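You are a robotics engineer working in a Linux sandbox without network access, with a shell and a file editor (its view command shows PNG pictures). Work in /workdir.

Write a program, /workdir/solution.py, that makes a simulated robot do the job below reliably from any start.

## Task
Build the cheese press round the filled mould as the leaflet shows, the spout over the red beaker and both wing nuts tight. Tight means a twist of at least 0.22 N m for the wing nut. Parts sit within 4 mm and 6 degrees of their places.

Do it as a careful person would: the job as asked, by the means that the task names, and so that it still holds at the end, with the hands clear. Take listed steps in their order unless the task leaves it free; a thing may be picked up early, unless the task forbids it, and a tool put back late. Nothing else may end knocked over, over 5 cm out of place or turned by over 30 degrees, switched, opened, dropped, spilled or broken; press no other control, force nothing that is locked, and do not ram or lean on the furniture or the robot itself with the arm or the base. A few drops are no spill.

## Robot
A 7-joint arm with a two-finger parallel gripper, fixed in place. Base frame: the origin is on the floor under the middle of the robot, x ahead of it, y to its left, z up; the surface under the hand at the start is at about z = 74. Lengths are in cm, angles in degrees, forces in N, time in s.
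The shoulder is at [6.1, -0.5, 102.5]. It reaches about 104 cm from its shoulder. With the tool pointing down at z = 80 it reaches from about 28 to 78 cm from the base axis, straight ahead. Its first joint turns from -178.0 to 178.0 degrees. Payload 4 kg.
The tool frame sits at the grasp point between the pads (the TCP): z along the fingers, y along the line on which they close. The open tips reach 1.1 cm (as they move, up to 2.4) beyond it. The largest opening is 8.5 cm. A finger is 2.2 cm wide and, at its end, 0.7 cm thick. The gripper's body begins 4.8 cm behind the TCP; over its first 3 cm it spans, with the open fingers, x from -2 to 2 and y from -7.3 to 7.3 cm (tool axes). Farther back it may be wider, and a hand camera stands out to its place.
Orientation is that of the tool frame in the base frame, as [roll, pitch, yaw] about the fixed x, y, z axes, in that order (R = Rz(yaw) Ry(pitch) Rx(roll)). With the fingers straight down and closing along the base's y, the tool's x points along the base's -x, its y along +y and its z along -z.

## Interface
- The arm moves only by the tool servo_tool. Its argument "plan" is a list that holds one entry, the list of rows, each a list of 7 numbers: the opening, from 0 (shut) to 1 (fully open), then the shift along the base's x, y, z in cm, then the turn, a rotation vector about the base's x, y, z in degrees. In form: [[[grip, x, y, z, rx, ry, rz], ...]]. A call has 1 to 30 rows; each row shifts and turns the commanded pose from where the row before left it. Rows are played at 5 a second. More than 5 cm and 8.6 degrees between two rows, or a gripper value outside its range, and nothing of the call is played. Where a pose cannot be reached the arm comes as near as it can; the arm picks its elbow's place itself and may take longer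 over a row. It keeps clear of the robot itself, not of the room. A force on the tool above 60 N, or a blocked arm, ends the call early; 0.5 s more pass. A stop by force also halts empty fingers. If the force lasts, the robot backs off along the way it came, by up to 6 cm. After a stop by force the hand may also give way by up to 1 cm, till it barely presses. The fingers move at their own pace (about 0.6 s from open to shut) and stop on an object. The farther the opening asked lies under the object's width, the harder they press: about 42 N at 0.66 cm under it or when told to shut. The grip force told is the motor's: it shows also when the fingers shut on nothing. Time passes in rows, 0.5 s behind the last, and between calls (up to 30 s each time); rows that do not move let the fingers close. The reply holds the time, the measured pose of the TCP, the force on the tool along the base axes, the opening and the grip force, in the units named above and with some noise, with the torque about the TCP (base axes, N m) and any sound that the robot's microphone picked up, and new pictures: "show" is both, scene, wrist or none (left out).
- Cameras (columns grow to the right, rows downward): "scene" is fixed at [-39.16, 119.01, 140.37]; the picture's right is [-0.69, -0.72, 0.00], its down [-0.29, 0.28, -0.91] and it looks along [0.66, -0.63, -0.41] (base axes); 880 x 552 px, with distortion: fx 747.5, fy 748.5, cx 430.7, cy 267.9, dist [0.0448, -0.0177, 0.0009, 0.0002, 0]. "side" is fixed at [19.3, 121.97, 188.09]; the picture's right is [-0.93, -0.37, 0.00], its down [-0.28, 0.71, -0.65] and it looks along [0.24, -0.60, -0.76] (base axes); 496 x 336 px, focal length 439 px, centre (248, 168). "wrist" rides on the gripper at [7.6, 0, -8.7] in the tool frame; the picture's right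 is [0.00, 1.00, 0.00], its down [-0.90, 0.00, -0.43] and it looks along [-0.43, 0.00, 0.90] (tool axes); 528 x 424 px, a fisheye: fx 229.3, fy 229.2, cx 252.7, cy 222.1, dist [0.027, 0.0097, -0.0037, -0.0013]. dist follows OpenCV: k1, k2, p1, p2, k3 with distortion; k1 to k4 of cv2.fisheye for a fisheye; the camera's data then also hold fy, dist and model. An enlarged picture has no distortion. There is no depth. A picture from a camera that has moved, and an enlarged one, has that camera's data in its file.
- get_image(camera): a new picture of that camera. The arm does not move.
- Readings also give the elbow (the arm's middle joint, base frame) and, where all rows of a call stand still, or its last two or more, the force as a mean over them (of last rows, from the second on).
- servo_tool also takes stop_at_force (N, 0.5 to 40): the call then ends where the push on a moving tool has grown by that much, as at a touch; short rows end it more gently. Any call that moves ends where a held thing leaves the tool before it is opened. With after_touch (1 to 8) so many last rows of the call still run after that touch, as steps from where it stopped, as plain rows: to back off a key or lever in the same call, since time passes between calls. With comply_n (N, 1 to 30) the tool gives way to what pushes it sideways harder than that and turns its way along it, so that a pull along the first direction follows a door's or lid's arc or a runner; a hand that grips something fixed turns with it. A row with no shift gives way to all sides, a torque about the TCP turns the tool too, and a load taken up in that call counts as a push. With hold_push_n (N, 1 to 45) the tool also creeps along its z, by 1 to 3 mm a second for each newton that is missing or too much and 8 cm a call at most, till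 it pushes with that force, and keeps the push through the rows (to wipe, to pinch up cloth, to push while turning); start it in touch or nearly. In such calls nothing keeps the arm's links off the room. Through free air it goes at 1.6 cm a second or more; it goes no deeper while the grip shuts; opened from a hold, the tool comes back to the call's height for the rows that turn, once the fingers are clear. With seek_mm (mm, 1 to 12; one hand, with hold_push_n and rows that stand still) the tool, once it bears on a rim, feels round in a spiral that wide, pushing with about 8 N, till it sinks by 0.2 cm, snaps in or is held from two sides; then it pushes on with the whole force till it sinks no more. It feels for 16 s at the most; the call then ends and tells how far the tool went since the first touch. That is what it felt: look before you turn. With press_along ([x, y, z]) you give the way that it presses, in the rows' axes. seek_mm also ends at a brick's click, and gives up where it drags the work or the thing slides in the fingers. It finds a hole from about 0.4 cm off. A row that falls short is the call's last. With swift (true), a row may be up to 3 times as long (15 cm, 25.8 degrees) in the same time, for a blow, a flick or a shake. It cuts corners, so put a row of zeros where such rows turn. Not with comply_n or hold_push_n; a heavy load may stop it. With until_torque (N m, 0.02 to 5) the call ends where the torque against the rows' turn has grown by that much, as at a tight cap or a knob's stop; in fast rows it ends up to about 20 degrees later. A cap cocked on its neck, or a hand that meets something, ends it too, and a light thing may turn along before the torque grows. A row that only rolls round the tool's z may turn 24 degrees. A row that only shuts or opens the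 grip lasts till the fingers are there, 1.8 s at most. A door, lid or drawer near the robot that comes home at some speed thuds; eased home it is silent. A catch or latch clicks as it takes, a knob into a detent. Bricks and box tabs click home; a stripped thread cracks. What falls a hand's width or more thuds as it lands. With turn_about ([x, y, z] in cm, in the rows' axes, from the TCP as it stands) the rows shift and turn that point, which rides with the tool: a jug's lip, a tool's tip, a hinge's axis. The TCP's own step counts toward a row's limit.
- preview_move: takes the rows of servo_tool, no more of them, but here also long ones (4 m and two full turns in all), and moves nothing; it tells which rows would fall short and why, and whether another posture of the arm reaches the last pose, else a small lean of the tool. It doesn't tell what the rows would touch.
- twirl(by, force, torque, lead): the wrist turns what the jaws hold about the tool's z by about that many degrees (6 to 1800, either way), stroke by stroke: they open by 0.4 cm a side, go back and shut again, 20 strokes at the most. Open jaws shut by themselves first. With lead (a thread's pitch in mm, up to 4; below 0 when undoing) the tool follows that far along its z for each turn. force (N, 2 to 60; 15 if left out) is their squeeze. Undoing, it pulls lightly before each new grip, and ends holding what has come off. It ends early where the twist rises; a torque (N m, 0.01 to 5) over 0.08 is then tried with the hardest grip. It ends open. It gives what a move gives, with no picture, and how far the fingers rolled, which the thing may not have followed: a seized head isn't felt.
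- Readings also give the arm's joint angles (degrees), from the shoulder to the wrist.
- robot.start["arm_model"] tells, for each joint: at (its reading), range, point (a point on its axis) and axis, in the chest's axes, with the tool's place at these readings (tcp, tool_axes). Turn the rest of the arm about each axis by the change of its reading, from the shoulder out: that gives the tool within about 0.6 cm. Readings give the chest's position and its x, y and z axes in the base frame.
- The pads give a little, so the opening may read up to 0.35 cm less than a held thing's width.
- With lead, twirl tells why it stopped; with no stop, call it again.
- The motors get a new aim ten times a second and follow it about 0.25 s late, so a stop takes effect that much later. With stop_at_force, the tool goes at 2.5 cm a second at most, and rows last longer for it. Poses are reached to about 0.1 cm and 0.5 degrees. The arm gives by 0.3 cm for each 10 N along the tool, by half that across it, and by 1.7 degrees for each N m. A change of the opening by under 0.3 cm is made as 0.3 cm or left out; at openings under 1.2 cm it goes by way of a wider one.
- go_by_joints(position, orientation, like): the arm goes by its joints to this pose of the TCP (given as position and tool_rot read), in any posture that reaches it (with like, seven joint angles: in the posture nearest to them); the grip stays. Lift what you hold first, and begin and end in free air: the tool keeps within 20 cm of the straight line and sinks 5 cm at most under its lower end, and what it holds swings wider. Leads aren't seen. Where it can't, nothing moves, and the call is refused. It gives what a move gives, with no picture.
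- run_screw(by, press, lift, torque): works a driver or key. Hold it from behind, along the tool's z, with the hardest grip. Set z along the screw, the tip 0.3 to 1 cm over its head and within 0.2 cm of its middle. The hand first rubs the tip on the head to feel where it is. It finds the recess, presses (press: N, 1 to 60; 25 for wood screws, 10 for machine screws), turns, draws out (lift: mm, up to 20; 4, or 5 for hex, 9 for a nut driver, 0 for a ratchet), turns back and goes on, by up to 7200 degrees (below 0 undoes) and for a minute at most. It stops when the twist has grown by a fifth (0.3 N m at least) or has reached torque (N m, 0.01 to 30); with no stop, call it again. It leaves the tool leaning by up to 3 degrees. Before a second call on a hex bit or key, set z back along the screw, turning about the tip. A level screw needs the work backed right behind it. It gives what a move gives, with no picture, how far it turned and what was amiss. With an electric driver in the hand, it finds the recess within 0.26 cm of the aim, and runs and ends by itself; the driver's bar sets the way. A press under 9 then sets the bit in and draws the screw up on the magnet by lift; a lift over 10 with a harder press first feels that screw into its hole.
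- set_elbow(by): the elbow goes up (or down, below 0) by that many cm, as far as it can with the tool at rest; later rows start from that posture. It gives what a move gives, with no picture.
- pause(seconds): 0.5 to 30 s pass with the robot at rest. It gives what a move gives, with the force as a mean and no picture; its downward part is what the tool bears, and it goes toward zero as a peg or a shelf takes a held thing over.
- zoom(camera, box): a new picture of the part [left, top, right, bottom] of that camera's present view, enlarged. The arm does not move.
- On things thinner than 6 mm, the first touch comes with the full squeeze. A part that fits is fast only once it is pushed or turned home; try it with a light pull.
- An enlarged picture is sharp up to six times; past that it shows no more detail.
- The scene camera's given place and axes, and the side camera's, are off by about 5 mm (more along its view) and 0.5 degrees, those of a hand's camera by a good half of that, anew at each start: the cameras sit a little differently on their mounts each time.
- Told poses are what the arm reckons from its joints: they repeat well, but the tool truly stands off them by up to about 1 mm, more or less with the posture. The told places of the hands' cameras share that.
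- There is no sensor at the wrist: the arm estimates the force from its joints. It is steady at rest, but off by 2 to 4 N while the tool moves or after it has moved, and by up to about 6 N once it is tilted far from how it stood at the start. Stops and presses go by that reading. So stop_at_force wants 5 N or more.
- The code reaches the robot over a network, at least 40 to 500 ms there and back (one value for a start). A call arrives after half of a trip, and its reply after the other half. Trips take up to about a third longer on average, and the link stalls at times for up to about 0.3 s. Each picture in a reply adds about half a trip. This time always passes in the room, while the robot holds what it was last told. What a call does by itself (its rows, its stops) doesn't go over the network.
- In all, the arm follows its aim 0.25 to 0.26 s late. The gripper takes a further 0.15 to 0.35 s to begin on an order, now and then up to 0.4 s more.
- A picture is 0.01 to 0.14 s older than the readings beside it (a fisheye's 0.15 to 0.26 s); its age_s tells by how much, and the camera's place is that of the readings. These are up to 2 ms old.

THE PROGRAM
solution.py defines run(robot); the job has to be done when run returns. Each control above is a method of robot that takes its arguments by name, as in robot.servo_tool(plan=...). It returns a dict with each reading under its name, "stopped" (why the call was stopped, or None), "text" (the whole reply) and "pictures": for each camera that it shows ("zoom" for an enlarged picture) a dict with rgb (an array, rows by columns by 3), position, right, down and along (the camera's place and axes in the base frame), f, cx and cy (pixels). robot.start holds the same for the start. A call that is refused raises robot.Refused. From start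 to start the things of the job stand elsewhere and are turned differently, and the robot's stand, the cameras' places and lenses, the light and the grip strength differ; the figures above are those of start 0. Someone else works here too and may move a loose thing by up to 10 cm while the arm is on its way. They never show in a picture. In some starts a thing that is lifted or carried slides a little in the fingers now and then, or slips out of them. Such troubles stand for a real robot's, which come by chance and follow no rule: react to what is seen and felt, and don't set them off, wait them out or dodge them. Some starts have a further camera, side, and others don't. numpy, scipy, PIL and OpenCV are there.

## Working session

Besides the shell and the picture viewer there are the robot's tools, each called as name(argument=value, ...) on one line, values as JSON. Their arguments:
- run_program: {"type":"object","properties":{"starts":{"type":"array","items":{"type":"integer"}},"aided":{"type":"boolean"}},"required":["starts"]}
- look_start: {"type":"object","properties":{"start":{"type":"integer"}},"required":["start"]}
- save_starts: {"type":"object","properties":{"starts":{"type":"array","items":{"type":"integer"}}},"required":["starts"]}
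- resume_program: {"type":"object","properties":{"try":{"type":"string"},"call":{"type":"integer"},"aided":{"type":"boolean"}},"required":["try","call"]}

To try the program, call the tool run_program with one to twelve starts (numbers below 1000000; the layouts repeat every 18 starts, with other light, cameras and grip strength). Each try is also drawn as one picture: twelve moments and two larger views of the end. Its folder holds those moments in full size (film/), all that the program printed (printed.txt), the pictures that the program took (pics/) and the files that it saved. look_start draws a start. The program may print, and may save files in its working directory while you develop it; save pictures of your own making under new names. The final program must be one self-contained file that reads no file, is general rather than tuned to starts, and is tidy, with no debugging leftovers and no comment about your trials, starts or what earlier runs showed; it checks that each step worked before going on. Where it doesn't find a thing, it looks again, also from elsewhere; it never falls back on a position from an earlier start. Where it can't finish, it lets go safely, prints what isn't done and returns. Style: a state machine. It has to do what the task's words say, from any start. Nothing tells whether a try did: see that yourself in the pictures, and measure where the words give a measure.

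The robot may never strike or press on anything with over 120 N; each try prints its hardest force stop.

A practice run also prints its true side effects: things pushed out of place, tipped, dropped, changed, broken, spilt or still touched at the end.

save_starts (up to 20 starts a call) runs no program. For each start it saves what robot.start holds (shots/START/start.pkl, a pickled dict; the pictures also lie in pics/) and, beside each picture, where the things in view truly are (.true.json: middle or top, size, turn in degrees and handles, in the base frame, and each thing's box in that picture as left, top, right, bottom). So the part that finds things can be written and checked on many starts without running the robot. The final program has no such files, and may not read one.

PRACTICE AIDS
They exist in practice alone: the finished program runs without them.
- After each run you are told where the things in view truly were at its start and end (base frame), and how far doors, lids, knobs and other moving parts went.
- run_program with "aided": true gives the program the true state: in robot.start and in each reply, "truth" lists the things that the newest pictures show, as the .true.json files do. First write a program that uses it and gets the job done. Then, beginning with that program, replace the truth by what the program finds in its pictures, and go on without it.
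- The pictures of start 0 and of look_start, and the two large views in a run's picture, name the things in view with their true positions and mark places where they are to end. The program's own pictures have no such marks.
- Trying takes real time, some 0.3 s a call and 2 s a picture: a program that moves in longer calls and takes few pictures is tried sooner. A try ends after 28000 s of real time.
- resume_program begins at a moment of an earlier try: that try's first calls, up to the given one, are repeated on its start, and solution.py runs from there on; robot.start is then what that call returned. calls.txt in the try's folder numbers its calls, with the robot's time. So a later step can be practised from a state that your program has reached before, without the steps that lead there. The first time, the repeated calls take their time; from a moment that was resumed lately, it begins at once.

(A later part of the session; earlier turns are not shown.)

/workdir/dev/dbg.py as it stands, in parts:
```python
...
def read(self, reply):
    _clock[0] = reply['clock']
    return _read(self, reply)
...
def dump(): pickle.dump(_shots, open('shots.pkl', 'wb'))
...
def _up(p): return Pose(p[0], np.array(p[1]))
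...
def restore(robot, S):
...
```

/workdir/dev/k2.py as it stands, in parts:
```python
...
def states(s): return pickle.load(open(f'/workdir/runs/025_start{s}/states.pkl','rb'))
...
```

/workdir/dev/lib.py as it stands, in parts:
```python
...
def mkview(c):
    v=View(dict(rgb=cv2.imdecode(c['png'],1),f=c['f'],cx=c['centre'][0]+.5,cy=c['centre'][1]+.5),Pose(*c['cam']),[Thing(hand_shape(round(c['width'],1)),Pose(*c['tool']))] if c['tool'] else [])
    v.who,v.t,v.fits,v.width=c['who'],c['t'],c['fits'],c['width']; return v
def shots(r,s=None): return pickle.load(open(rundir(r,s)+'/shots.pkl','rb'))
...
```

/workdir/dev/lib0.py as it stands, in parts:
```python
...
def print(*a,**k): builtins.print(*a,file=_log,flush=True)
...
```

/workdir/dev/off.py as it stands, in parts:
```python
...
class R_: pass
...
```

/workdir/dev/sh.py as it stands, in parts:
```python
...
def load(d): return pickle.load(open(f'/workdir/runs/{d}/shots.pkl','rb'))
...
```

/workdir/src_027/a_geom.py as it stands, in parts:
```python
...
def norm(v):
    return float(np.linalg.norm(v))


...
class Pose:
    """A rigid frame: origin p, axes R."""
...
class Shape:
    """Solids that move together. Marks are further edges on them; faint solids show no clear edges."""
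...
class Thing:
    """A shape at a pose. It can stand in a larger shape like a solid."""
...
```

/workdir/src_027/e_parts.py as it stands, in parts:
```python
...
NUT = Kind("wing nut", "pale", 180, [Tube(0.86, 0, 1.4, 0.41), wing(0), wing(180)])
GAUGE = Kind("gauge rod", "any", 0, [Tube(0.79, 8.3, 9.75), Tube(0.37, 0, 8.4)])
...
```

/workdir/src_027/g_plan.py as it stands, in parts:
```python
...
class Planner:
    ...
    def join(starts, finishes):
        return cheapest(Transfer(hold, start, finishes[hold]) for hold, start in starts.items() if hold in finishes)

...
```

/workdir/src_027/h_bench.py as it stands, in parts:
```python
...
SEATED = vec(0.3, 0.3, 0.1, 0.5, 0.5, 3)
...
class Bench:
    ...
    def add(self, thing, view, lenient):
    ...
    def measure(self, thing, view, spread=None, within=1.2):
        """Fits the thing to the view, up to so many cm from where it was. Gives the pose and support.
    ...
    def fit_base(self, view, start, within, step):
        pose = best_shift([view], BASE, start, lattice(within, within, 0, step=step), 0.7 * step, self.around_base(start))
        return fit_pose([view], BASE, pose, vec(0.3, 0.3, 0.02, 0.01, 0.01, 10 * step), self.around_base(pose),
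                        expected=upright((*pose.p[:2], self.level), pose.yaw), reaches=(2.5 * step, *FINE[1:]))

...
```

```bash
cd /workdir; cat src/j_job.py
```

```text
# ---------------------------------------------------------------- the job

PATIENCE = 8
SNUG, TIGHT, SHORT_STROKE = 22.33, 0.22, 5
IN_HAND = vec(0.3, 0.03, 0.3, 0.4, 1.5, 0.4)
STATIONS = [(12, 46), (-25, 46), (48, 46), (15, 32), (-35, 32), (55, 32), (30, 60), (-10, 62)]


class Job:
    """The state machine. Each state is a method that gives the next state."""

    def __init__(self, robot):
        self.arm = Arm(robot)
        self.bench = Bench(self.arm)
        self.steps = list(STEPS)
        self.part = self.transfer = self.hold = self.held = self.grip_width = self.shift = None
        self.setbacks, self.calibrated = [], False

    def run(self):
        state = self.start
        while state:
            try:
                state = state()
            except (Setback, self.arm.robot.Refused) as setback:
                self.setbacks.append(str(setback))
                if state == self.give_up:
                    return
                state = self.recover if len(self.setbacks) <= PATIENCE else self.give_up

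    # helpers

    def spheres(self):
        spheres = hand_spheres(round(self.arm.width, 1))
        if self.held:
            carried = self.part.kind.spheres
            spheres = np.vstack([spheres, np.c_[self.held @ carried[:, :3], carried[:, 3]]])
        return spheres

    def route(self, goal, bend=None):
        return self.bench.planner(self.held and self.part).route(self.arm.aim, goal, self.spheres(), bend)

    def travel(self, goal):
        """Takes the hand to the goal by a free way. An empty hand arrives with the wrist bent the usual way, if it can."""
        arm = self.arm
        usual = not self.held and arm.slack_at(goal, 1) > -0.3
        for _ in range(2):
            way = self.route(goal, arm.bend())
            if (arm.is_wound() and not self.held) or (usual and (arm.bend() < 0 or not way)):
                self.rise()
                arm.unwind(self.bench.station(arm.bearing(arm.aim.p), 46))
                way = self.route(goal, arm.bend())
            way = way or self.route(goal)
            if not way:
                raise Setback("found no free way for the arm")
            arm.go(*way)
            arm.raise_elbow()
            if not usual or arm.bend() > 0:
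                break
        self.follow()

    def rise(self):
        """Takes the hand well over everything, drawing it in as far as its reach demands."""
        arm = self.arm
        inward, height = -toward(arm.bearing(arm.aim.p)), max(0, self.bench.level + 33 - arm.aim.p[2])
        radius = norm((arm.aim.p - arm.shoulder)[:2])
        goal = arm.aim.moved(height * UP + max(0, radius - 56) * inward)
        if norm(goal.p - arm.aim.p) > 1:
            arm.move(*(self.route(goal) or [arm.aim.moved(height * UP), goal]), rest=1, stop_at_force=15)
        if arm.tool.p[2] < self.bench.level + 25:
            raise Setback("the arm does not get clear of the table")

    def follow(self):
        if self.held:
            self.part.pose = self.arm.tool @ self.held

    def measure_held(self):
        """Finds how the part sits in the fingers."""
        self.follow()
        part, arm = self.part, self.arm
        view = self.bench.close_up(part.points[arm.sees(part.points, arm.tool)])
        self.follow()
        prior = {"expected": arm.tool @ self.transfer.hold.tool.inv(), "basis": Pose(arm.tool @ (1.5 * UP), arm.tool.R)}
        pose, support = fit_pose([view], part.kind, part.pose, IN_HAND, reaches=FINE[1:], **prior)
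        slid = best_shift([view], part.kind, part.pose, lattice(1.2, 0, 1.2, step=0.08) @ arm.tool.R.T, 0.06)
        slid, slid_support = fit_pose([view], part.kind, slid, IN_HAND * [2, 1, 2, 1, 3, 1], **prior)
        if slid_support > support + 0.1:
            pose, support = slid, slid_support
        if support > 0.4:
            self.held = self.likely(arm.tool.inv() @ pose)
            self.follow()
        elif self.transfer.final:
            raise Setback(f"the {part.kind.name} is not in the fingers as it was")

    def likely(self, found):
        """Tempers a pose in the hand along the line of sight, where a picture of a small part tells little."""
        kind, gripped = self.part.kind, self.transfer.hold.tool.inv()
        middle = np.clip(gripped.inv() @ (1.5 * UP), *kind.bounds)
        slide, sight = found @ middle - gripped @ middle, unit(found @ middle - self.arm.mount.p)
        doubt, spread = 0.6 / np.ptp(kind.points[:, 1]), 0.08 + 1.5 * norm(np.cross(slide, sight))
        return found.moved(-(slide @ sight) * sight * doubt ** 2 / (doubt ** 2 + spread ** 2))

    def seat(self):
        """Where the part in the hand belongs, turned as it was planned."""
        press, period = self.bench.press, self.part.kind is not NUT and self.part.kind.period
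        yaw = wrap(self.transfer.target.yaw - press.pose.yaw)
        return press.pose @ upright(self.steps[0].place, period * round(yaw / period) if period else yaw)

    def vantage(self):
        """A tool pose near the seat from which the camera sees the mouth past the part in the hand."""
        arm, bench, step = self.arm, self.bench, self.steps[0]
        above = (self.seat() @ self.held.inv()).moved((step.depth + 1.2) * UP)
        planner, spheres, options = bench.planner(self.part), self.spheres(), []
        for offset in (distance * toward(hand_azimuth(above.R) + angle) + height * UP for angle in range(0, 360, 45)
                       for distance in (2, 2.7, 3.6, 5, 7.5) for height in (0, 3, 7)):
            tool = above.moved(offset)
            if planner.is_free(tool, spheres, 0.8):
                eye = (tool @ arm.mount).p
                points = bench.mouth(step, eye)[:, :3]
                seen = np.all([arm.sees(points + 0.45 * toward(angle), tool, [Thing(step.kind, tool @ self.held)])
                               for angle in range(0, 360, 90)], axis=0)
                options.append((-unit(points[seen] - eye)[:, 2].sum(), norm(offset), tool))
        most = max((option[0] for option in options), default=0)
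        return max(options, key=lambda option: min(option[0] / most, 0.9) - 0.05 * option[1])[2] if most else above

    def put_down(self):
        """Sets the part in the hand down at the target of its transfer."""
        arm, transfer = self.arm, self.transfer
        self.travel((transfer.target @ self.held.inv()).moved(transfer.entry * UP))
        self.measure_held()
        goal = transfer.target @ self.held.inv()
        if arm.feel(goal.moved(0.8 * UP), 9, 0.5, enough=0.2) < 0.25:
            arm.feel(goal.moved(-0.3 * UP), 6, 0.15, enough=0.5)
        self.let_go()
        self.part.pose = transfer.target

    def shut(self):
        self.arm.grip(self.hold.width - 1.0)
        if abs(self.arm.width - self.hold.width) > 0.4 or self.arm.width < 0.15:
            raise Setback(f"the fingers missed the {self.part.kind.name}")

    def let_go(self):
        self.arm.grip(self.hold.opening)
        self.held = None
        self.arm.go(self.arm.aim.moved(self.transfer.entry * UP), step=1.2)

    def is_true(self, pose):
        """Whether this pose of the part is turned like its place."""
        return abs(wrap(pose.yaw - self.part.pose.yaw, self.part.kind.period or 360)) < 5

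    def loose_nuts(self):
        return [nut for nut in self.bench.nuts if not nut.tight]

    # states

    def start(self):
        arm, bench = self.arm, self.bench
        arm.grip(FULL_OPENING)
        arm.go(Pose((*arm.tool.p[:2], max(arm.tool.p[2], bench.level + 33)), arm.tool.R))
        for station in STATIONS:
            arm.go(bench.station(*station))
            if arm.calibrate_camera():
                break
        return self.survey

    def survey(self):
        """Looks over the table, station by station, till all loose things are found."""
        arm, bench = self.arm, self.bench
        arm.grip(FULL_OPENING)
        if self.calibrated:
            self.travel(bench.overlook(bench.press.pose.p))
            bench.measure_base()
        stations = [bench.station(*station) for station in STATIONS]
        if self.part in bench.loose:
            stations.insert(0, bench.overlook(self.part.pose.p))
        for index, station in enumerate(stations + stations[:5]):
            self.travel(station)
            if not index:
                bench.forget()
            bench.scan(any_colour=index >= len(stations))
            if not bench.missing and (index >= 2 or self.calibrated):
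                break
        if not bench.press:
            raise Setback("did not find the base")
        if self.calibrated:
            return self.choose
        bench.outline_table()
        return self.calibrate

    def calibrate(self):
        """Looks at the base with the hand turned in several ways, to learn how the hand truly stands."""
        arm, bench, views = self.arm, self.bench, []
        bearing = arm.bearing(bench.press.pose.p)
        radius = min(norm((bench.press.pose.p - arm.shoulder)[:2]) - 6, 54)
        for azimuth, tilt in ((0, 45), (-65, 30), (-120, 10), (0, 0), (65, 30), (120, 10)):
            tool = Pose(bench.station(bearing, radius).p - 4 * UP, hand_axes(bearing + azimuth, tilt))
            if bench.planner().is_free(tool, self.spheres(), 3):
                self.travel(tool)
                views.append(bench.close_up(bench.press.points))
        bench.press.pose = arm.calibrate_tool(views, BASE, bench.press.pose)
        bench.level, self.calibrated = bench.press.pose.p[2], True
        return self.choose

    def choose(self):
        if len(self.bench.nuts) == 2 and self.loose_nuts():
            return self.reach_nut
        if not self.steps:
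            return self.finish
        step, bench = self.steps[0], self.bench
        if self.setbacks and step.kind in bench.missing:
            return self.search_seat
        options = {bench.transfer(part, step): part for part in bench.loose if part.kind is step.kind}
        self.transfer = cheapest(options)
        if not self.transfer:
            raise Setback(f"found no way to carry the {step.kind.name}")
        self.part, self.hold = options[self.transfer], self.transfer.hold
        return self.approach

    def approach(self):
        arm, bench, part, transfer = self.arm, self.bench, self.part, self.transfer
        part.pose = transfer.source
        arm.grip(transfer.hold.opening)
        self.travel((part.pose @ transfer.hold.tool).moved(transfer.lift * UP))
        pose, support = bench.measure(part, bench.close_up(part.points))
        if support < max(0.3, 0.45 - 0.05 * len(self.setbacks)):
            raise Setback(f"the {part.kind.name} is not where it was")
        part.pose = transfer.source = pose
        return self.grasp

    def grasp(self):
        arm, part, transfer = self.arm, self.part, self.transfer
        hold = transfer.hold
        grasp = part.pose @ hold.tool
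        arm.settle(grasp.moved(transfer.lift * UP))
        if arm.feel(grasp, 9, 0.5, enough=0.2) > 0.25:
            raise Setback(f"the fingers met something over the {part.kind.name}")
        self.shut()
        self.held, self.grip_width = hold.tool.inv(), arm.width
        arm.go(arm.aim.moved(transfer.lift * UP), step=1.2)
        self.measure_held()
        return self.carry if transfer.final else self.set_down

    def set_down(self):
        self.put_down()
        return self.choose

    def carry(self):
        self.travel(self.vantage())
        self.measure_held()
        if self.bench.measure_base() > 1:
            return self.carry
        self.shift = self.bench.measure_mouth(self.steps[0])
        return self.start_nut if self.part.kind is NUT else self.insert

    def insert(self):
        arm, step = self.arm, self.steps[0]
        goal = self.seat().moved(self.shift) @ self.held.inv()
        above = goal.moved((step.depth + 1.2) * UP)
        self.travel(above)
        arm.settle(goal.moved((step.depth + 0.35) * UP))
        if not arm.feel(goal.moved(max(step.depth - 0.7, 0) * UP), 5, 0.1) and step.depth > 0.7:
            arm.feel(goal, 6, 0.25, enough=0.2)
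        self.follow()
        if self.part.pose.p[2] < self.seat().p[2] + np.clip(step.depth / 3, 0.3, 0.3 + 0.15 * min(len(self.setbacks), 3)):
            return self.release
        arm.move(above, step=0.5)
        raise Setback(f"the {step.kind.name} does not go into its place")

    def release(self):
        """Lets the part go and looks whether it stays in its place."""
        self.part.pose = self.seat()
        self.let_go()
        pose, clear = self.bench.examine(self.part, 0.3, 0.7)
        return self.next_step if clear and self.is_true(pose) else self.inspect

    def search_seat(self):
        """A part that is nowhere on the table may have dropped into its place."""
        step, bench = self.steps[0], self.bench
        self.part = Thing(step.kind, bench.press.pose @ Pose(step.place))
        bench.missing.remove(step.kind)
        bench.loose.append(self.part)
        self.travel(bench.overlook(self.part.pose.p))
        return self.inspect_nut if step.kind is NUT else self.inspect

    def inspect(self):
        """Looks from above whether the part is in its place. One that sits there turned wrongly is taken anew."""
        part = self.part
        self.travel(self.bench.overlook(part.pose.p))
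        pose, _ = self.bench.examine(part, 0.5, 0.5)
        if not pose:
            raise Setback(f"the {part.kind.name} is not in its place")
        if self.is_true(pose):
            return self.next_step
        part.pose = pose
        self.setbacks.append(f"the {part.kind.name} is turned wrongly")
        return self.choose if len(self.setbacks) <= PATIENCE else self.give_up

    def next_step(self):
        self.bench.attach(self.part)
        self.steps.pop(0)
        self.setbacks = []
        return self.choose

    def start_nut(self):
        """Sets a wing nut on the tip of its rod and gives it a first turn."""
        arm = self.arm
        seat = self.seat().moved(self.shift)
        goal = seat @ self.held.inv()
        self.travel(goal.moved(1.4 * UP))
        arm.settle(goal.moved(0.5 * UP))
        if not 0 < arm.feel(goal.moved(-0.6 * UP), 5, 0.06, enough=0.8) < 1.05:
            arm.move(goal.moved(1.4 * UP), step=0.5)
            raise Setback("the wing nut does not meet the tip of its rod")
        rolled, _ = arm.screw(seat.p, self.bench.stroke(seat.p, self.part).span, rest=1)
        self.part.pose = upright(seat.p, seat.yaw - rolled)
        self.let_go()
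        return self.inspect_nut

    def inspect_nut(self):
        """Looks whether the nut sits on its rod, and how it is turned."""
        bench, part = self.bench, self.part
        self.part = Nut(part.pose, bench.stroke(part.pose.p, part))
        bench.loose[bench.loose.index(part)] = self.part
        bench.measure_nut(self.part, anew=True)
        return self.next_step

    def reach_nut(self):
        """Puts the open fingers round the loose nut that stands highest, so that the top bar comes down level."""
        arm, bench = self.arm, self.bench
        nut = self.part = max(self.loose_nuts(), key=lambda nut: nut.pose.p[2] - 0.01 * norm(nut.pose.p - arm.tool.p))
        self.hold = bench.planner(nut).tightening(nut.pose) if nut.seated else nut.stroke.next(nut.pose)[0]
        if not self.hold:
            nut.seated = False
            raise Setback("found no hold to tighten the wing nut")
        arm.grip(self.hold.opening)
        tool = nut.pose @ self.hold.tool
        self.travel(tool.moved(arm.headroom(tool, LIFT) * UP))
        if bench.measure_base() > 1:
            return self.reach_nut
        bench.measure_nut(nut, anew=True)
        if arm.feel(nut.pose @ self.hold.tool, 9, 0.5, enough=0.2) > 0.25:
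            raise Setback("the fingers met something over the wing nut")
        bench.measure_nut(nut, anew=True)
        return self.tighten_nut if nut.seated else self.turn_nut

    def turn_nut(self):
        """One stroke down the thread, a slow one near the washer."""
        arm, bench, nut = self.arm, self.bench, self.part
        snug = nut.pose.p[2] < bench.level + SNUG
        if nut.seated or (snug and any(other.pose.p[2] > bench.level + SNUG for other in self.loose_nuts())):
            return self.leave_nut
        if nut.pose.p[2] < bench.level + SNUG - 0.8 or nut.stalls > 2:
            nut.stalls = 0
            raise Setback("the wing nut does not get tight")
        self.hold, angle = nut.stroke.next(nut.pose)
        arm.raise_elbow()
        arm.go(nut.pose @ self.hold.tool, degrees=14, swift=True)
        self.shut()
        rolled, stopped = arm.screw(nut.pose.p, angle, 3.2 if snug else 8.3, rest=1, until_torque=0.4)
        nut.advance(rolled)
        arm.grip(self.hold.opening)
        lag = bench.measure_nut(nut)
        nut.seated = lag > (3 if snug else 20) or (stopped and rolled - lag < 10)
        if rolled - lag > 30:
            nut.stalls = 0
            for each in bench.nuts:
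                each.tight = False
        return self.turn_nut

    def tighten_nut(self):
        """Short strokes, each of which measures the twist that the nut withstands.

        Less of a margin is asked each time the nut holds the fingers up, as weak fingers slip early."""
        arm, nut, free, strained = self.arm, self.part, 0, 0
        while not nut.tight and free < 6:
            if strained > 7:
                raise Setback("the fingers cannot get the wing nut tight")
            arm.settle(nut.pose @ self.hold.tool)
            self.shut()
            arm.screw(nut.pose.p, SHORT_STROKE, 2.4, rest=3)
            nut.twist = arm.unload(self.hold.opening, nut.pose.p)
            nut.advance(SHORT_STROKE)
            self.bench.measure_nut(nut)
            nut.tight = nut.twist > TIGHT + max(0.03, 0.13 - 0.025 * strained)
            free, strained = (free, strained + 1) if nut.twist > 0.17 else (free + 1, strained)
        nut.seated, nut.stalls = nut.tight, nut.stalls + (not nut.tight)
        return self.leave_nut

    def leave_nut(self):
        arm = self.arm
        arm.go(arm.aim.moved(arm.headroom(arm.aim, LIFT) * UP), step=1.2)
        return self.choose

    def recover(self):
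        """Goes on with the part if it is still in the hand, and else looks over the table again.

        After every third setback the part is put back, and the hold that was used is liked less."""
        arm, anew = self.arm, len(self.setbacks) % 3 == 0
        arm.pause(0.5)
        if anew and self.hold:
            self.hold.cost += 3
        if self.held and abs(arm.width - self.grip_width) < 0.25:
            if anew:
                self.transfer.turn_back()
            return self.carry if self.transfer.final else self.set_down
        self.held = None
        arm.grip(max(arm.opening, self.hold.opening if self.hold else 0))
        arm.move(arm.aim.moved(LIFT * UP), step=1.2, stop_at_force=15)
        return self.survey

    def give_up(self):
        """Puts back what the hand holds, and tells what is not done."""
        undone = [step.kind.name for step in self.steps] + ["tightening a wing nut" for _ in self.loose_nuts()]
        print("Not done:", ", ".join(undone) or "taking the hand clear", "- the last trouble:", self.setbacks[-1])
        if self.held:
            self.transfer.turn_back()
            self.put_down()
        self.arm.grip(max(self.arm.opening, self.hold.opening if self.hold else 0))
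        self.rise()

    def finish(self):
        self.rise()
        print("The press is built; the wing nuts withstood", *(f"{nut.twist:.2f}" for nut in self.bench.nuts), "N m.")


def run(robot):
    Job(robot).run()
```

```bash
cd /workdir; cat dev/lib.py dev/off.py dev/show.py; cat dev/dbg.py; cat dev/cap.py; cat build.sh; ls dev
```

```text
import pickle, sys, json, glob, os
sys.path.insert(0,'/workdir/dev')
from mont import mont
for _f in sorted(glob.glob('/workdir/src/*.py')): exec(compile(open(_f).read(),_f,'exec'))
np.set_printoptions(precision=2, suppress=True, linewidth=200)
def truth(s):
    T={}
    for f in glob.glob(f'/workdir/shots/{s%18}/pics/*.true.json'):
        for t in json.load(open(f))['things']:
            l=T.setdefault(t['name'],[])
            if not any(u['centre']==t['centre'] for u in l): l.append(t)
    return T
def rundir(r,s=None):
    return glob.glob(f'/workdir/runs/{int(r):03d}_start{s}')[0] if s is not None else f'/workdir/runs/{r}'
def mkview(c):
    v=View(dict(rgb=cv2.imdecode(c['png'],1),f=c['f'],cx=c['centre'][0]+.5,cy=c['centre'][1]+.5),Pose(*c['cam']),[Thing(hand_shape(round(c['width'],1)),Pose(*c['tool']))] if c['tool'] else [])
    v.who,v.t,v.fits,v.width=c['who'],c['t'],c['fits'],c['width']; return v
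def shots(r,s=None): return pickle.load(open(rundir(r,s)+'/shots.pkl','rb'))
def views(r,s=None): return [mkview(c) for c in shots(r,s)]
def bgr(v,label=None,k=1):
    im=np.ascontiguousarray(v.rgb[:,:,::-1])
    if k!=1: im=cv2.resize(im,None,fx=k,fy=k,interpolation=cv2.INTER_CUBIC)
    if label is not None: cv2.putText(im,str(label),(4,16),0,0.55,(0,255,255),1)
    return im
def draw(im,v,E,col=(0,0,255),k=1,vis=True):
    P=E[:,:3]
    if vis: P=P[v.shows(P)]
    for u in (v.project(P)+.5)*k-.5: cv2.circle(im,tuple(np.round(u*16).astype(int)),12,col,-1,cv2.LINE_AA,4)
    return im
def ortho(v,pose,half,n=500):
    a=(np.arange(n)+.5)/n*2*half-half; X,Y=np.meshgrid(a,-a)
    P=pose@np.stack([X,Y,0*X],-1)
    return cv2.remap(np.ascontiguousarray(v.rgb[:,:,::-1]),v.project(P).astype(np.float32),None,cv2.INTER_CUBIC)
def grid(im,half,st=.5):
    n=im.shape[0]
    for k in np.arange(-half,half+.01,st):
        u=int((k+half)/2/half*n); col=(0,0,255) if abs(k)<1e-6 else (90,90,90)
        for t in range(0,n,5): im[t,min(u,n-1)]=col; im[min(u,n-1),t]=col
    return im
KMAP={'cheese press base':(BASE,3.75,0),'whey beaker':(BEAKER,0,0),'whey pan':(PAN,1.7,0),'draining plate':(PLATE,0,0),'filled cheese mould':(MOULD,0,0),'cheese follower':(FOLLOWER,0,0),'pusher block':(PUSHER,0,0),'pressure bar':(PRESSURE_BAR,0,0),'top bar':(TOP_BAR,0,0),'gauge rod':(GAUGE,0,.5),'spring cup':(CUP,0,0),'press spring':(SPRING,0,0),'thick washer':(WASHER,0,0)}
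def true_things(s):
    out=[]
    for n,l in truth(s).items():
        if n in KMAP:
            k,dy,dz=KMAP[n]
            for t in l:
                out.append((k,upright([*t['centre'][:2],74],t['yaw'])@Pose([0,dy,dz])))
                if k is GAUGE: out.append((HOLDER,upright([*t['centre'][:2],74],0)))
    return out
exec(open('/workdir/dev/lib.py').read())
import time
_d=open('/workdir/dev/dbg.py').read()
exec(_d[_d.index('_KINDS = '):_d.index("_wrap(Job, 'choose'")])
class R_: pass
def snap(s,i=0,run=None):
    ds=[d for d in sorted(glob.glob(f'/workdir/runs/{run or "*"}_start{s}')) if os.path.exists(d+'/states.pkl')]
    return pickle.load(open(ds[-1]+'/states.pkl','rb'))[i]
def offline(s,i=0,run=None): return restore(R_(),snap(s,i,run))
def tilt_of(R): return np.degrees(np.arcsin(R[2,0]))
exec(open('/workdir/dev/lib.py').read())
# usage: show.py run cols scale start:i,j,k ...
r=sys.argv[1]; ims=[]; raw=os.environ.get('RAW')
for a in sys.argv[4:]:
    s,I=a.split(':'); S=shots(r,s)
    for i in I.split(','):
        for j in (range(int(i.split('..')[0]),int(i.split('..')[1])+1) if '..' in i else [int(i)]):
            v=mkview(S[j]); im=bgr(v,f'{s}:{j}')
            for n,(name,px) in enumerate([] if raw else v.fits):
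                for u in px: cv2.circle(im,tuple(np.round(u*16).astype(int)),13,[(0,0,255),(255,0,255),(255,0,0),(0,200,0)][n%4],-1,cv2.LINE_AA,4)
            ims.append(im if im.shape[1]<=528 else cv2.resize(im,None,fx=528/im.shape[0],fy=528/im.shape[0])[:,int((im.shape[1]*528/im.shape[0]-528)/2):][:,:528])
mont(ims,'/workdir/v/a.png',int(sys.argv[2]),float(sys.argv[3]))


# ======================= DEV ONLY =======================
import pickle, time, builtins, traceback
np.set_printoptions(precision=2, suppress=True, linewidth=200)
_log = open('log.txt', 'w')
_shots = []
_clock = [0.0]
def log(*a): builtins.print(f'[{_clock[0]:.0f}]', *[round(float(x), 2) if isinstance(x, (float, np.floating)) else x for x in a], file=_log, flush=True)
_read = Arm.read
def read(self, reply):
    _clock[0] = reply['clock']
    return _read(self, reply)
Arm.read = read
_zoom = Arm.zoom
def zoom(self, box):
    t0 = self.tool; v = _zoom(self, box); v.n = len(_shots)
    who = '/'.join(f.name for f in traceback.extract_stack()[-6:-1] if f.name not in ('look_at', 'run', '<module>', '<listcomp>', '_run_code','_run_module_as_main'))
    _shots.append(dict(png=cv2.imencode('.jpg', v.rgb, [1, 97, cv2.IMWRITE_JPEG_SAMPLING_FACTOR, cv2.IMWRITE_JPEG_SAMPLING_FACTOR_444])[1], f=v.f, centre=v.centre, cam=(v.camera.p, v.camera.R), tool=(v.hand[0].pose.p, v.hand[0].pose.R), width=self.width, t=_clock[0], who=who, fits=[]))
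    return v
Arm.zoom = zoom
def dump(): pickle.dump(_shots, open('shots.pkl', 'wb'))
def say(a, tag=''):
    r = a.reply; log(tag, 'p', a.tool.p, 'rot', r['tool_rot'], 'q', a.joints, 'F', a.force, 'T', a.torque, 'w', a.width, r['finger_force'], r['stopped'] or '')
def scene(a, P, rad=6):
    if 'scene' not in a.robot.start['pictures']: a.robot.start['pictures']['scene'] = a.robot.get_image(camera='scene')['pictures']['scene']
    c = a.robot.start['pictures']['scene']; l = camera_of(c).inv() @ P; u, v = c['f'] * l[:2] / l[2] + [c['cx'], c['cy']]; h = max(46, c['f'] * rad / l[2])
    r = a.robot.zoom(camera='scene', box=[int(max(0, u - h * 1.59)), int(max(0, v - h)), int(min(880, u + h * 1.59)), int(min(552, v + h))])
    p = r['pictures']['zoom']; cam = camera_of(p)
    _shots.append(dict(png=cv2.imencode('.jpg', p['rgb'], [1, 92])[1], f=p['f'], centre=vec(p['cx'], p['cy']) - .5, cam=(cam.p, cam.R), tool=None, width=a.width, t=_clock[0], who='scene', fits=[]))
    log('scene shot', len(_shots) - 1)
_fit = fit_pose
_quiet = [0]
def nm(shape): return getattr(shape, 'name', 'press' if len(shape.solids) else 'mouth')
def fit_pose(views, shape, pose, spread, obstacles=(), *a, **k):
    r = _fit(views, shape, pose, spread, obstacles, *a, **k)
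    who = traceback.extract_stack()[-2].name
    for v in views:
        if who != 'sightings' or r[1] > .5:
            E = visible_edges(v, shape, r[0], obstacles); _shots[v.n]['fits'].append((nm(shape), v.project(r[0] @ E[:, :3]).astype(np.float32)))
    if who != 'sightings': log('  fit', [f.name for f in traceback.extract_stack() if f.name not in ('g','measure')][-2], nm(shape), f'#{views[0].n} sup {r[1]:.2f}', r[0].p, f'yaw {r[0].yaw:.2f} lean {r[0].lean:.1f}')
    return r
def _wrap(cls, name, before=None, after=None):
    f = getattr(cls, name)
    def g(self, *a, **k):
        if before: before(self, *a, **k)
        r = f(self, *a, **k)
        if after: after(self, r, *a, **k)
        return r
    g.__name__ = name; setattr(cls, name, g)
_wrap(Bench, 'add', after=lambda s, r, t, v, *a: log('  found' if t in s.loose or t.kind is BASE else '  UNCLEAR', t.kind.name, t.pose.p, f'yaw {t.pose.yaw:.0f} lean {t.pose.lean:.0f} #{v.n}'))
_wrap(Bench, 'outline_table', after=lambda s, r: log('  leaflet', [t.kind.solids[0].corners.round().tolist() for t in s.leaflet]))
_wrap(Arm, 'feel', after=lambda s, r, g, *a, **k: log('  feel short', r, 'off mm', 10 * (s.tool.p - g.p), 'F', s.force))
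_wrap(Arm, 'grip', after=lambda s, r, o: log('  grip', o, s.width, s.reply['finger_force']) if s.reply['finger_force'] > 3 else 0)
def _play(s, r, *a, **k):
    if r and "row's line" not in (s.reply['stopped'] or ''): log('  STOP', s.reply['stopped'], [x for x in s.reply['text'].split('\n') if 'reach' in x], s.joints)
    for x in s.reply['text'].split('\n'):
        if 'sound' in x or 'heard' in x or 'microph' in x: log('  SOUND', x)
_wrap(Arm, 'play', after=_play)
_wrap(Job, 'measure_held', after=lambda s, r: log('    held d', (s.held @ s.transfer.hold.tool).p, rotvec_of((s.held @ s.transfer.hold.tool).R)))
def _tr(s):
    t = s.transfer; log('==', s.part.kind.name, f'cost {t.cost:.1f} tilt {np.degrees(np.arcsin((t.source.R @ t.hold.tool.R)[2, 0])):.0f} az {hand_azimuth(t.source.R @ t.hold.tool.R):.0f}->{hand_azimuth(t.target.R @ t.hold.tool.R):.0f}', t.hold.tool.p)
_wrap(Job, 'approach', before=_tr)
_wrap(Arm, 'calibrate_tool', after=lambda s, r, v, *a: log('  offset', len(v), 10 * s.offset.p, rotvec_of(s.offset.R), 'base', r.p, r.yaw))
_wrap(Arm, 'go', after=lambda s, r, *a, **k: log('     q', s.joints.round().astype(int), s.joints_at(s.tool, s.bend()).round().astype(int), len(a)) if 'travel' in [f.name for f in traceback.extract_stack()[-4:]] else 0)
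_wrap(Arm, 'unwind', after=lambda s, r, *a: log('  REBEND', s.joints.round(), s.tool.p, s.reply['stopped']))
_far = lambda s: "far" if s.part is max(s.bench.nuts, key=lambda n: norm(n.pose.p[:2])) else "near"
_wrap(Job, 'turn_nut', before=lambda s: setattr(s, '_z', s.part.pose.p[2]), after=lambda s, r: log('S', f'{_far(s)} {"tips" if s.hold.width > 1 else "face"} z {s.part.pose.p[2]-s.bench.level:.3f} turned {(s._z-s.part.pose.p[2])/PITCH*360:.0f} lag {s.bench._lag:.0f}', s.part.seated) if r == s.turn_nut else 0)
_tw = []
_wrap(Arm, 'unload', before=lambda s, *a: setattr(s, '_b', (s.force, s.width, s.reply['finger_force'])), after=lambda s, r, *a: _tw.append(f'| {r:.2f} F{norm(s._b[0]-s.force):.0f} w{s._b[1]:.2f} N{s._b[2]:.0f}'))
_wrap(Job, 'tighten_nut', before=lambda s: (setattr(s, '_z', s.part.pose.p[2]), _tw.clear()), after=lambda s, r: log('K', f'{_far(s)} lean {180-s.hold.tool.lean:.0f} slope {np.degrees(np.arcsin(s.hold.tool.R[2, 1])):.0f} z {s.part.pose.p[2]-s.bench.level:.3f}', *_tw, s.part.tight))
_wrap(Bench, 'measure_nut', after=lambda s, r, *a, **k: (setattr(s, '_lag', r), _tw.append(f'L{r:.1f}')))
_wrap(Job, 'reach_nut', after=lambda s, r: log('== nut span', s.part.stroke.span, 'tilt', np.degrees(np.arcsin(s.part.stroke.tips.tool.R[2, 0])), 'key' if s.part.seated else ''))
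_wrap(Job, 'finish', after=lambda s, r: (log('FINISHED', [round(n.twist, 2) for n in s.bench.nuts]), scene(s.arm, s.bench.press.pose.p + 13 * UP, 16)))
_wrap(Job, 'inspect', before=lambda s: log('INSPECT', s.part.kind.name))
_wrap(Job, 'search_seat', before=lambda s: log('SEARCH SEAT'))
_kt = key_turn
def key_turn(view, kind, pose, obstacles):
    r = _kt(view, kind, pose, obstacles); log('  key', kind.name, wrap(r[0].yaw - pose.yaw), r[1]); return r
_wrap(Job, 'give_up', before=lambda s: log('GIVEUP'))
_init = Setback.__init__
def _sb(self, *a): log('SETBACK', *a); _init(self, *a)
Setback.__init__ = _sb
_wrap(Job, 'recover', before=lambda s: log('RECOVER', s.setbacks[-1][:150]))
_wrap(Job, 'route', after=lambda s, r, g, b=None: log('     loose route', r and len(r)) if not b else 0)
_KINDS = {k.name: k for k in LOOSE_KINDS + [BASE, GAUGE]}
_states = []
def _pp(p): return (p.p.tolist(), p.R.tolist())
def _up(p): return Pose(p[0], np.array(p[1]))
def snapshot(j, tag=''):
    a, b = j.arm, j.bench; st = a.robot.start
    _states.append(dict(tag=tag, t=_clock[0], start=getattr(j, '_start', None) or {k: (v if k != 'pictures' else {'wrist': {n: (np.asarray(x).tolist() if n != 'rgb' else None) for n, x in v['wrist'].items()}}) for k, v in st.items() if k not in ('text', 'truth')},
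        reply={k: v for k, v in a.reply.items() if k not in ('pictures', 'truth')}, mount=_pp(a.mount), offset=_pp(a.offset), bias=a.bias.tolist(), opening=a.opening, aim=_pp(a.aim), level=b.level, press=_pp(b.press.pose),
        parts=[(t.kind.name, _pp(t.pose)) for t in b.press.kind.solids], loose=[(t.kind.name, _pp(t.pose)) for t in b.loose], missing=[k.name for k in b.missing], nuts=[_pp(t.pose) for t in b.nuts], twists=[t.twist for t in b.nuts], seated=[t.seated for t in b.nuts], tight=[t.tight for t in b.nuts],
        leaflet=[t.kind.solids[0].corners.tolist() for t in b.leaflet], top=np.packbits(b.top).tobytes(), done=len(STEPS) - len(j.steps), extra=getattr(j, 'extra', lambda: None)()))
    pickle.dump(_states, open('states.pkl', 'wb'))
def restore(robot, S):
    st = dict(S['start']); st['pictures'] = {'wrist': dict(st['pictures']['wrist'], rgb=np.zeros((424, 528, 3), np.uint8))}
    class Proxy:
        start = st
        def __getattr__(self, n): return getattr(robot, n)
    j = Job(Proxy()); a, b = j.arm, j.bench; j._start = S['start']
    a.mount, a.offset, a.bias, a.opening = _up(S['mount']), _up(S['offset']), np.array(S['bias']), S['opening']
    a.read(S['reply']); a.aim = _up(S['aim']); b.level = S['level']
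    b.press = Thing(Shape([Thing(_KINDS[n], _up(p)) for n, p in S['parts']]), _up(S['press']))
    b.loose = [Thing(_KINDS[n], _up(p)) for n, p in S['loose']]; b.missing = [_KINDS[n] for n in S['missing']]
    b.leaflet = [Thing(Shape([Prism(c, 0, 30)]), Pose(b.level * UP)) for c in S['leaflet']]
    b.top = np.unpackbits(np.frombuffer(S['top'], np.uint8))[:b.bare.size].reshape(b.bare.shape)
    b.nuts = [Nut(_up(p), b.stroke(vec(*p[0][:2], b.level + 22.9))) for p in S.get('nuts', [])]
    for n, t in zip(b.nuts, S.get('twists', [])): n.twist = t
    for n, t in zip(b.nuts, S.get('seated', [])): n.seated = t
    for n, t in zip(b.nuts, S.get('tight', [])): n.tight = t
    j.steps = j.steps[S['done']:]; j.calibrated = True
    return j
_wrap(Job, 'choose', before=lambda s: snapshot(s, s.steps[0].kind.name if s.steps else 'end'))
_run = run
def run(robot):
    try: _run(robot)
    except Exception: log(traceback.format_exc()[-900:])
    log('cpu', time.process_time()); dump()
def _cap(s):
    if _clock[0]>2100: raise RuntimeError('time cap')
_wrap(Job,'recover',before=_cap); _wrap(Job,'leave_nut',before=_cap)
#!/bin/bash
cd /workdir
if [ -z "$1" ]; then cat src/*.py > solution.py; else cat src/*.py dev/dbg.py "$@" > solution.py; fi
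python3 -m py_compile solution.py
ba.py
c1.py
c2.py
c2_any.txt
c2_own.txt
cap.py
col.pkl
dbg.py
e1.py
e10.py
e11.py
e12.py
e2.py
e2x.py
e3.py
e4.py
e5.py
e6.py
e7.py
e8.py
e9.py
fing.py
fing2.py
fing3.py
k1.py
k2.py
k3.py
k4.py
k5.py
lib.py
lib0.py
m1.py
m2.py
m3.py
meas.py
mont.py
none.py
off.py
res.py
resume.py
sh.py
show.py
sol_022.py
t1.py
t2.py
t3.py
t4.py
t5.py
t6.py
t7.py
t8.py
```

```bash
cd /workdir; for s in 55 57 63 65 54 59 61 66 68 71 56 62; do echo "--$s"; grep -a -E "fit examine follower" runs/027_start$s/log.txt | head -4; done; grep -a -B12 -A6 "fit examine follower" runs/027_start62/log.txt | head -40 | cut -c1-170
```

```text
--55
[234]   fit examine follower #68 sup 0.45 [70.33 20.28 83.66] yaw 18.91 lean 0.2
--57
[335]   fit examine follower #118 sup 1.00 [71.73 20.11 83.83] yaw 24.21 lean 0.2
--63
[266]   fit examine follower #92 sup 0.00 [73.18 14.05 83.58] yaw -13.32 lean 0.0
[269]   fit examine follower #93 sup 0.65 [72.9  14.18 83.59] yaw -13.32 lean 0.2
--65
[264]   fit examine follower #71 sup 0.97 [70.44 25.73 83.59] yaw 18.87 lean 0.4
--54
[341]   fit examine follower #146 sup 0.61 [64.9  25.32 83.84] yaw 0.39 lean 0.2
--59
[290]   fit examine follower #129 sup 0.96 [67.31 13.04 83.51] yaw 77.26 lean 0.0
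--61
[363]   fit examine follower #171 sup 0.96 [67.09 19.49 83.71] yaw 13.06 lean 0.4
--66
[241]   fit examine follower #68 sup 0.86 [62.17 29.46 83.72] yaw 33.86 lean 0.3
--68
[278]   fit examine follower #82 sup 0.59 [60.59 24.94 83.43] yaw 17.64 lean 0.2
--71
[292]   fit examine follower #100 sup 0.83 [65.97 19.46 83.53] yaw 15.62 lean 0.2
--56
[308]   fit examine follower #102 sup 0.79 [69.15 16.13 83.41] yaw 44.34 lean 0.2
--62
[217]   fit examine follower #78 sup 0.69 [49.84 29.76 83.77] yaw 31.49 lean 0.3
[220]   fit examine follower #79 sup 0.35 [49.7  29.09 83.61] yaw 31.48 lean 0.0
[283]   fit examine follower #151 sup 0.32 [49.71 29.03 83.61] yaw -88.35 lean 0.1
[346]   fit examine follower #223 sup 0.48 [49.74 29.03 83.64] yaw -88.90 lean 0.2
[200]   fit measure_held follower #74 sup 0.93 [ 63.41 -11.06  78.06] yaw -14.30 lean 0.2
[200]   fit measure_held follower #74 sup 0.92 [ 63.41 -11.06  78.06] yaw -14.30 lean 0.2
[200]     held d [ 0.   -0.    0.03] [ 0.04 -0.21  0.01]
[206]      q [ 10  28 -34 104  24  45 -24] [ 35  23   0 104   1  42  -4] 2
[206]   fit measure_held follower #75 sup 0.89 [45.02 26.57 87.33] yaw 31.40 lean 0.3
[206]   fit measure_held follower #75 sup 0.88 [45.02 26.57 87.32] yaw 31.40 lean 0.5
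[206]     held d [ 0.02 -0.    0.04] [ 0.02 -0.47  0.  ]
[206]   fit fit_base base #76 sup 0.87 [49.31 29.25 74.  ] yaw -88.46 lean 0.0
[206]   fit measure_mouth mouth #77 sup 0.99 [ 0.13  0.24 -0.  ] yaw 0.00 lean 0.0
[208]      q [ 13  33 -33  94  25  49 -23] [34 29  0 95  1 46 -3] 1
[212]   feel short 0.0 off mm [ 0.69  0.26 -0.29] F [-1.5  1.3 -0.9]
[214]   feel short 0.0 off mm [-0.21  0.06  0.41] F [ 0.5 -2.4 -0.9]
[217]   fit examine follower #78 sup 0.69 [49.84 29.76 83.77] yaw 31.49 lean 0.3
[217] INSPECT follower
[220]      q [-10  -5 -40 107  -6  52   7] [ 34  -5   0 108   0  51   0] 1
[220]   fit examine follower #79 sup 0.35 [49.7  29.09 83.61] yaw 31.48 lean 0.0
[220] SETBACK the follower is not in its place
[220] RECOVER the follower is not in its place
[226]      q [-10  -5 -39 107  -6  52   7] [ 34  -5   0 108   0  51   0] 1
[226]   fit fit_base base #80 sup 0.93 [49.32 29.2  73.99] yaw -88.52 lean 0.0
[228]      q [-10  -5 -39 107  -6  52   6] [ 34  -5   0 108   1  51  -1] 1
[228]   found pressure bar [46.45 11.01 73.99] yaw -0 lean 0 #82
--
[254]      q [  9 -20 -28 116 -19  58  24] [ 55 -17   0 117   0  54   0] 1
[258]      q [  9  26 -33  75  19  59 -13] [30 22  0 76  0 57  0] 1
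[261]      q [-22  26 -20  71  12  59  -8] [-10  25   0  72   0  58   0] 1
[266]      q [ -6  -5 -36 107  -6  52   7] [ 34  -5   0 108   0  51   0] 1
[268]      q [-14   4 -27  99   3  52  -2] [ 12   3   0 100   0  52   0] 1
[272]      q [-32   4  -7 100   1  52   0] [-25   3   0 101   0  51   0] 1
[276]      q [  5   6 -47  99   7  52  -6] [ 48   3   0 101   0  51   0] 1
[280]      q [-16 -18 -20 117 -13  56  15] [ 15 -17   0 117   0  54  -1] 1
[280] SEARCH SEAT
[282]      q [ -8  -5 -37 107  -6  52   6] [ 34  -5   0 108   0  51  -1] 1
[282] INSPECT follower
[283]      q [ -8  -5 -37 107  -6  52   6] [ 34  -5   0 108   0  51   0] 1
[283]   fit examine follower #151 sup 0.32 [49.71 29.03 83.61] yaw -88.35 lean 0.1
[283] SETBACK the follower is not in its place
[283] RECOVER the follower is not in its place
[289]      q [ -7  -5 -37 107  -6  52   7] [ 34  -5   0 108   0  51   0] 1
[289]   fit fit_base base #152 sup 0.94 [49.37 29.19 73.99] yaw -88.53 lean 0.0
```

```bash
cd /workdir; python3 dev/show.py 27 4 0.75 62:78,79,151 63:92,93 55:68 54:146 68:82; cp v/a.png v/b.png; RAW=1 python3 dev/show.py 27 4 0.75 62:78,79,151 63:92,93 55:68 54:146 68:82
```

```text
(no output)
```

View /workdir/v/b.png

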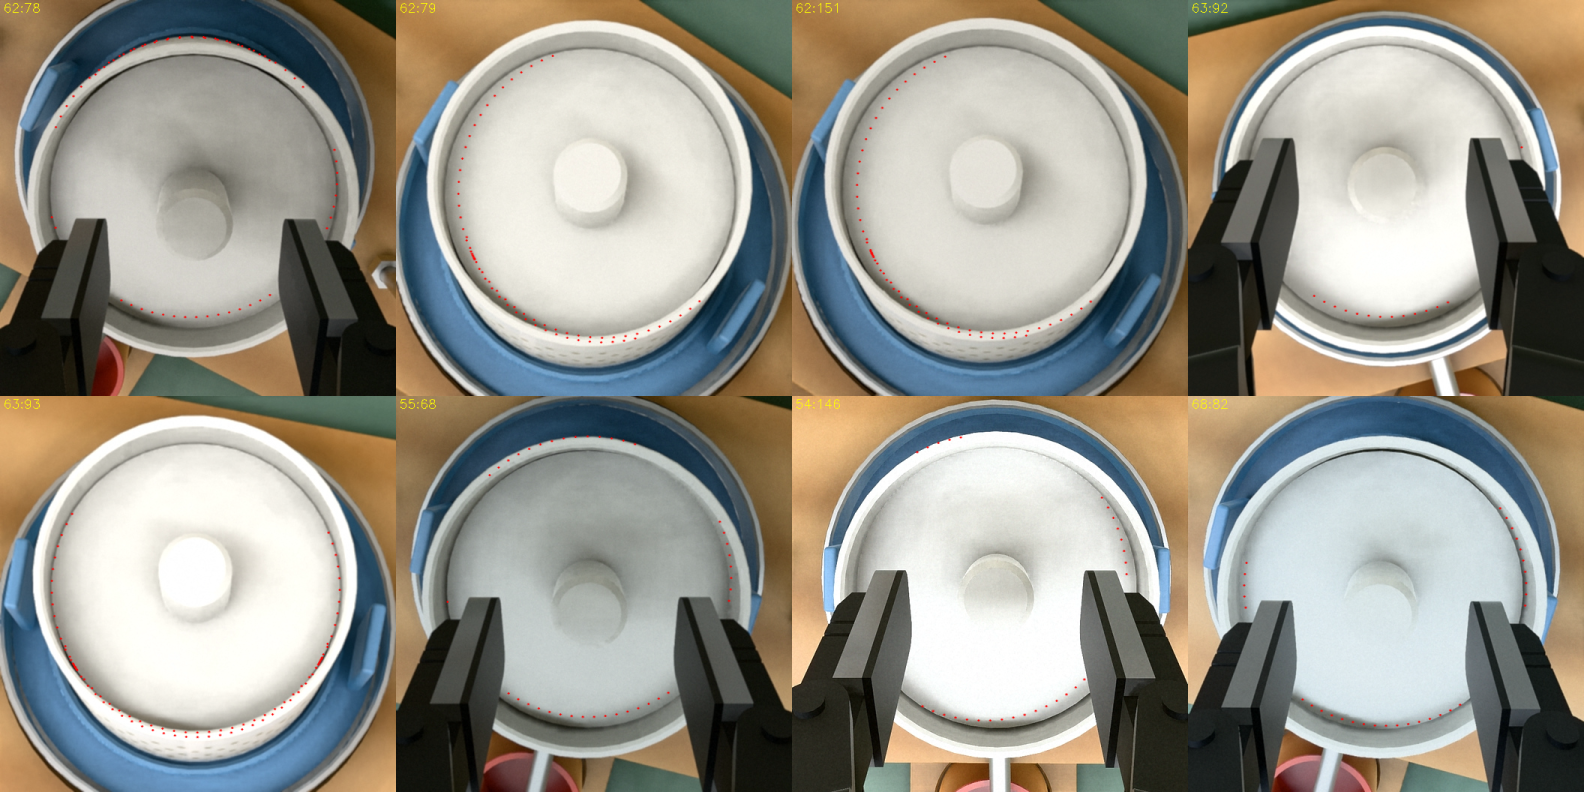

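```bash
cd /workdir; cat dev/k4.py; python3 - <<'E'
exec(open('/workdir/dev/off.py').read())
import collections
S=shots(27,62); print(collections.Counter(s['who'] for s in S))
E
```

```text
exec(open('/workdir/dev/off.py').read())
import re, collections
# seat search from overlook views (the survey's measure_base): the part just placed (true) and the next one (false)
for d in sorted(glob.glob('/workdir/runs/02[25]_start*')):
    L=open(d+'/log.txt',errors='ignore').read(); Sh=pickle.load(open(d+'/shots.pkl','rb')); St=pickle.load(open(d+'/states.pkl','rb')); seen=set(); out=[]
    for i,c in enumerate(Sh):
        if not c['who'].endswith('measure_base/close_up') or 'survey' not in c['who']: continue
        S=[s for s in St if s['t']<=c['t']][-1]
        if S['done'] in seen or not 1<=S['done']<=14: continue
        seen.add(S['done']); j=restore(R_(),S); b=j.bench; v=mkview(c); step=j.steps[0]
        t=Thing(step.kind,b.press.pose@Pose(step.place)); p,s0=b.measure(t,v,SEATED,.6)
        last=b.press.kind.solids[-1]; b.press.kind=Shape(b.press.kind.solids[:-1]); t1=Thing(last.kind,b.press.pose@last.pose); q,s1=b.measure(t1,v,SEATED,.6)
        o=f'T {t1.kind.name} {s1:.2f} d{norm(q.p-t1.pose.p):.2f}; F {t.kind.name} {s0:.2f} d{norm(p.p-t.pose.p):.2f}'
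        out.append(o)
    if out: print(d[-11:],' | '.join(out))
Counter({'survey/scan': 468, 'survey/scan/collect/close_up': 121, 'collect/g/add/close_up': 9, 'g/inspect/examine/close_up': 9, 'survey/measure_base/close_up': 8, 'calibrate/close_up': 6, 'g/approach/close_up': 5, 'grasp/g/measure_held/close_up': 5, 'carry/g/measure_held/close_up': 5, 'carry/measure_base/close_up': 5, 'carry/measure_mouth': 5, 'release/examine/close_up': 5, 'start/calibrate_camera': 2})
```

```bash
cd /workdir; cat > dev/k6.py <<'E'
exec(open('/workdir/dev/off.py').read())
import re, collections
# supports of parts on the press: after release (true), from overlook (true: last, false: next), for several search ranges
res=collections.defaultdict(list)
for d in sorted(glob.glob('/workdir/runs/02[257]_start*')):
    Sh=pickle.load(open(d+'/shots.pkl','rb')); St=pickle.load(open(d+'/states.pkl','rb')); seen=set()
    for i,c in enumerate(Sh):
        w=c['who']; prev=[s for s in St if s['t']<=c['t']]
        if not prev: continue
        S=prev[-1]
        def ev(tag,t,v,b):
            r=[]
            for within in (0.0,0.3,0.6):
                p,s=b.measure(t,v,SEATED,within); r+=[s,norm(p.p-t.pose.p)]
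            res[tag,t.kind.name].append((d[-11:],i,*r))
        if w.endswith('release/examine/close_up') and '027' in d:
            nxt=[s for s in St if s['t']>c['t'] and s['done']>S['done']]
            j=restore(R_(),S); b=j.bench
            if nxt: b.press.pose=_up(nxt[0]['press'])
            step=j.steps[0]; yaw=0
            if nxt and step.kind is not NUT: t=Thing(step.kind,b.press.pose@_up(nxt[0]['parts'][S['done']+1 if step.kind is not GAUGE else -1][1]))
            else: t=Thing(step.kind,b.press.pose@Pose(step.place))
            b.loose=[x for x in b.loose if x.kind is not step.kind]
            ev('release',t,mkview(c),b)
        if w.endswith('measure_base/close_up') and 'survey' in w:
            if S['done'] in seen or not 1<=S['done']<=14: continue
            seen.add(S['done']); j=restore(R_(),S); b=j.bench; v=mkview(c); step=j.steps[0]
            try: b.press.pose=b.fit_base(v,b.press.pose,0.8,0.1)[0]
            except Exception as e: print(e)
            ev('next',Thing(step.kind,b.press.pose@Pose(step.place)),v,b)
            last=b.press.kind.solids[-1]; b.press.kind=Shape(b.press.kind.solids[:-1])
            ev('last',Thing(last.kind,b.press.pose@last.pose),v,b)
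pickle.dump(dict(res),open('/workdir/dev/k6.pkl','wb'))
for k in sorted(res):
    A=np.array([r[2:] for r in res[k]])
    if k[0]=='release': print(k,len(A),'min',A.min(0)[::2],'maxd',A.max(0)[1::2])
    else: print(k,' | '.join(f'{r[0][-2:]}:{r[1]} {r[2]:.2f} {r[4]:.2f} {r[6]:.2f}' for r in res[k]))
E
time python3 dev/k6.py
```

```text
Traceback (most recent call last):
  File "/workdir/dev/k6.py", line 20, in <module>
    step=j.steps[0]; yaw=0
         ~~~~~~~^^^
IndexError: list index out of range

real	0m7.918s
user	0m7.463s
sys	0m0.594s
```

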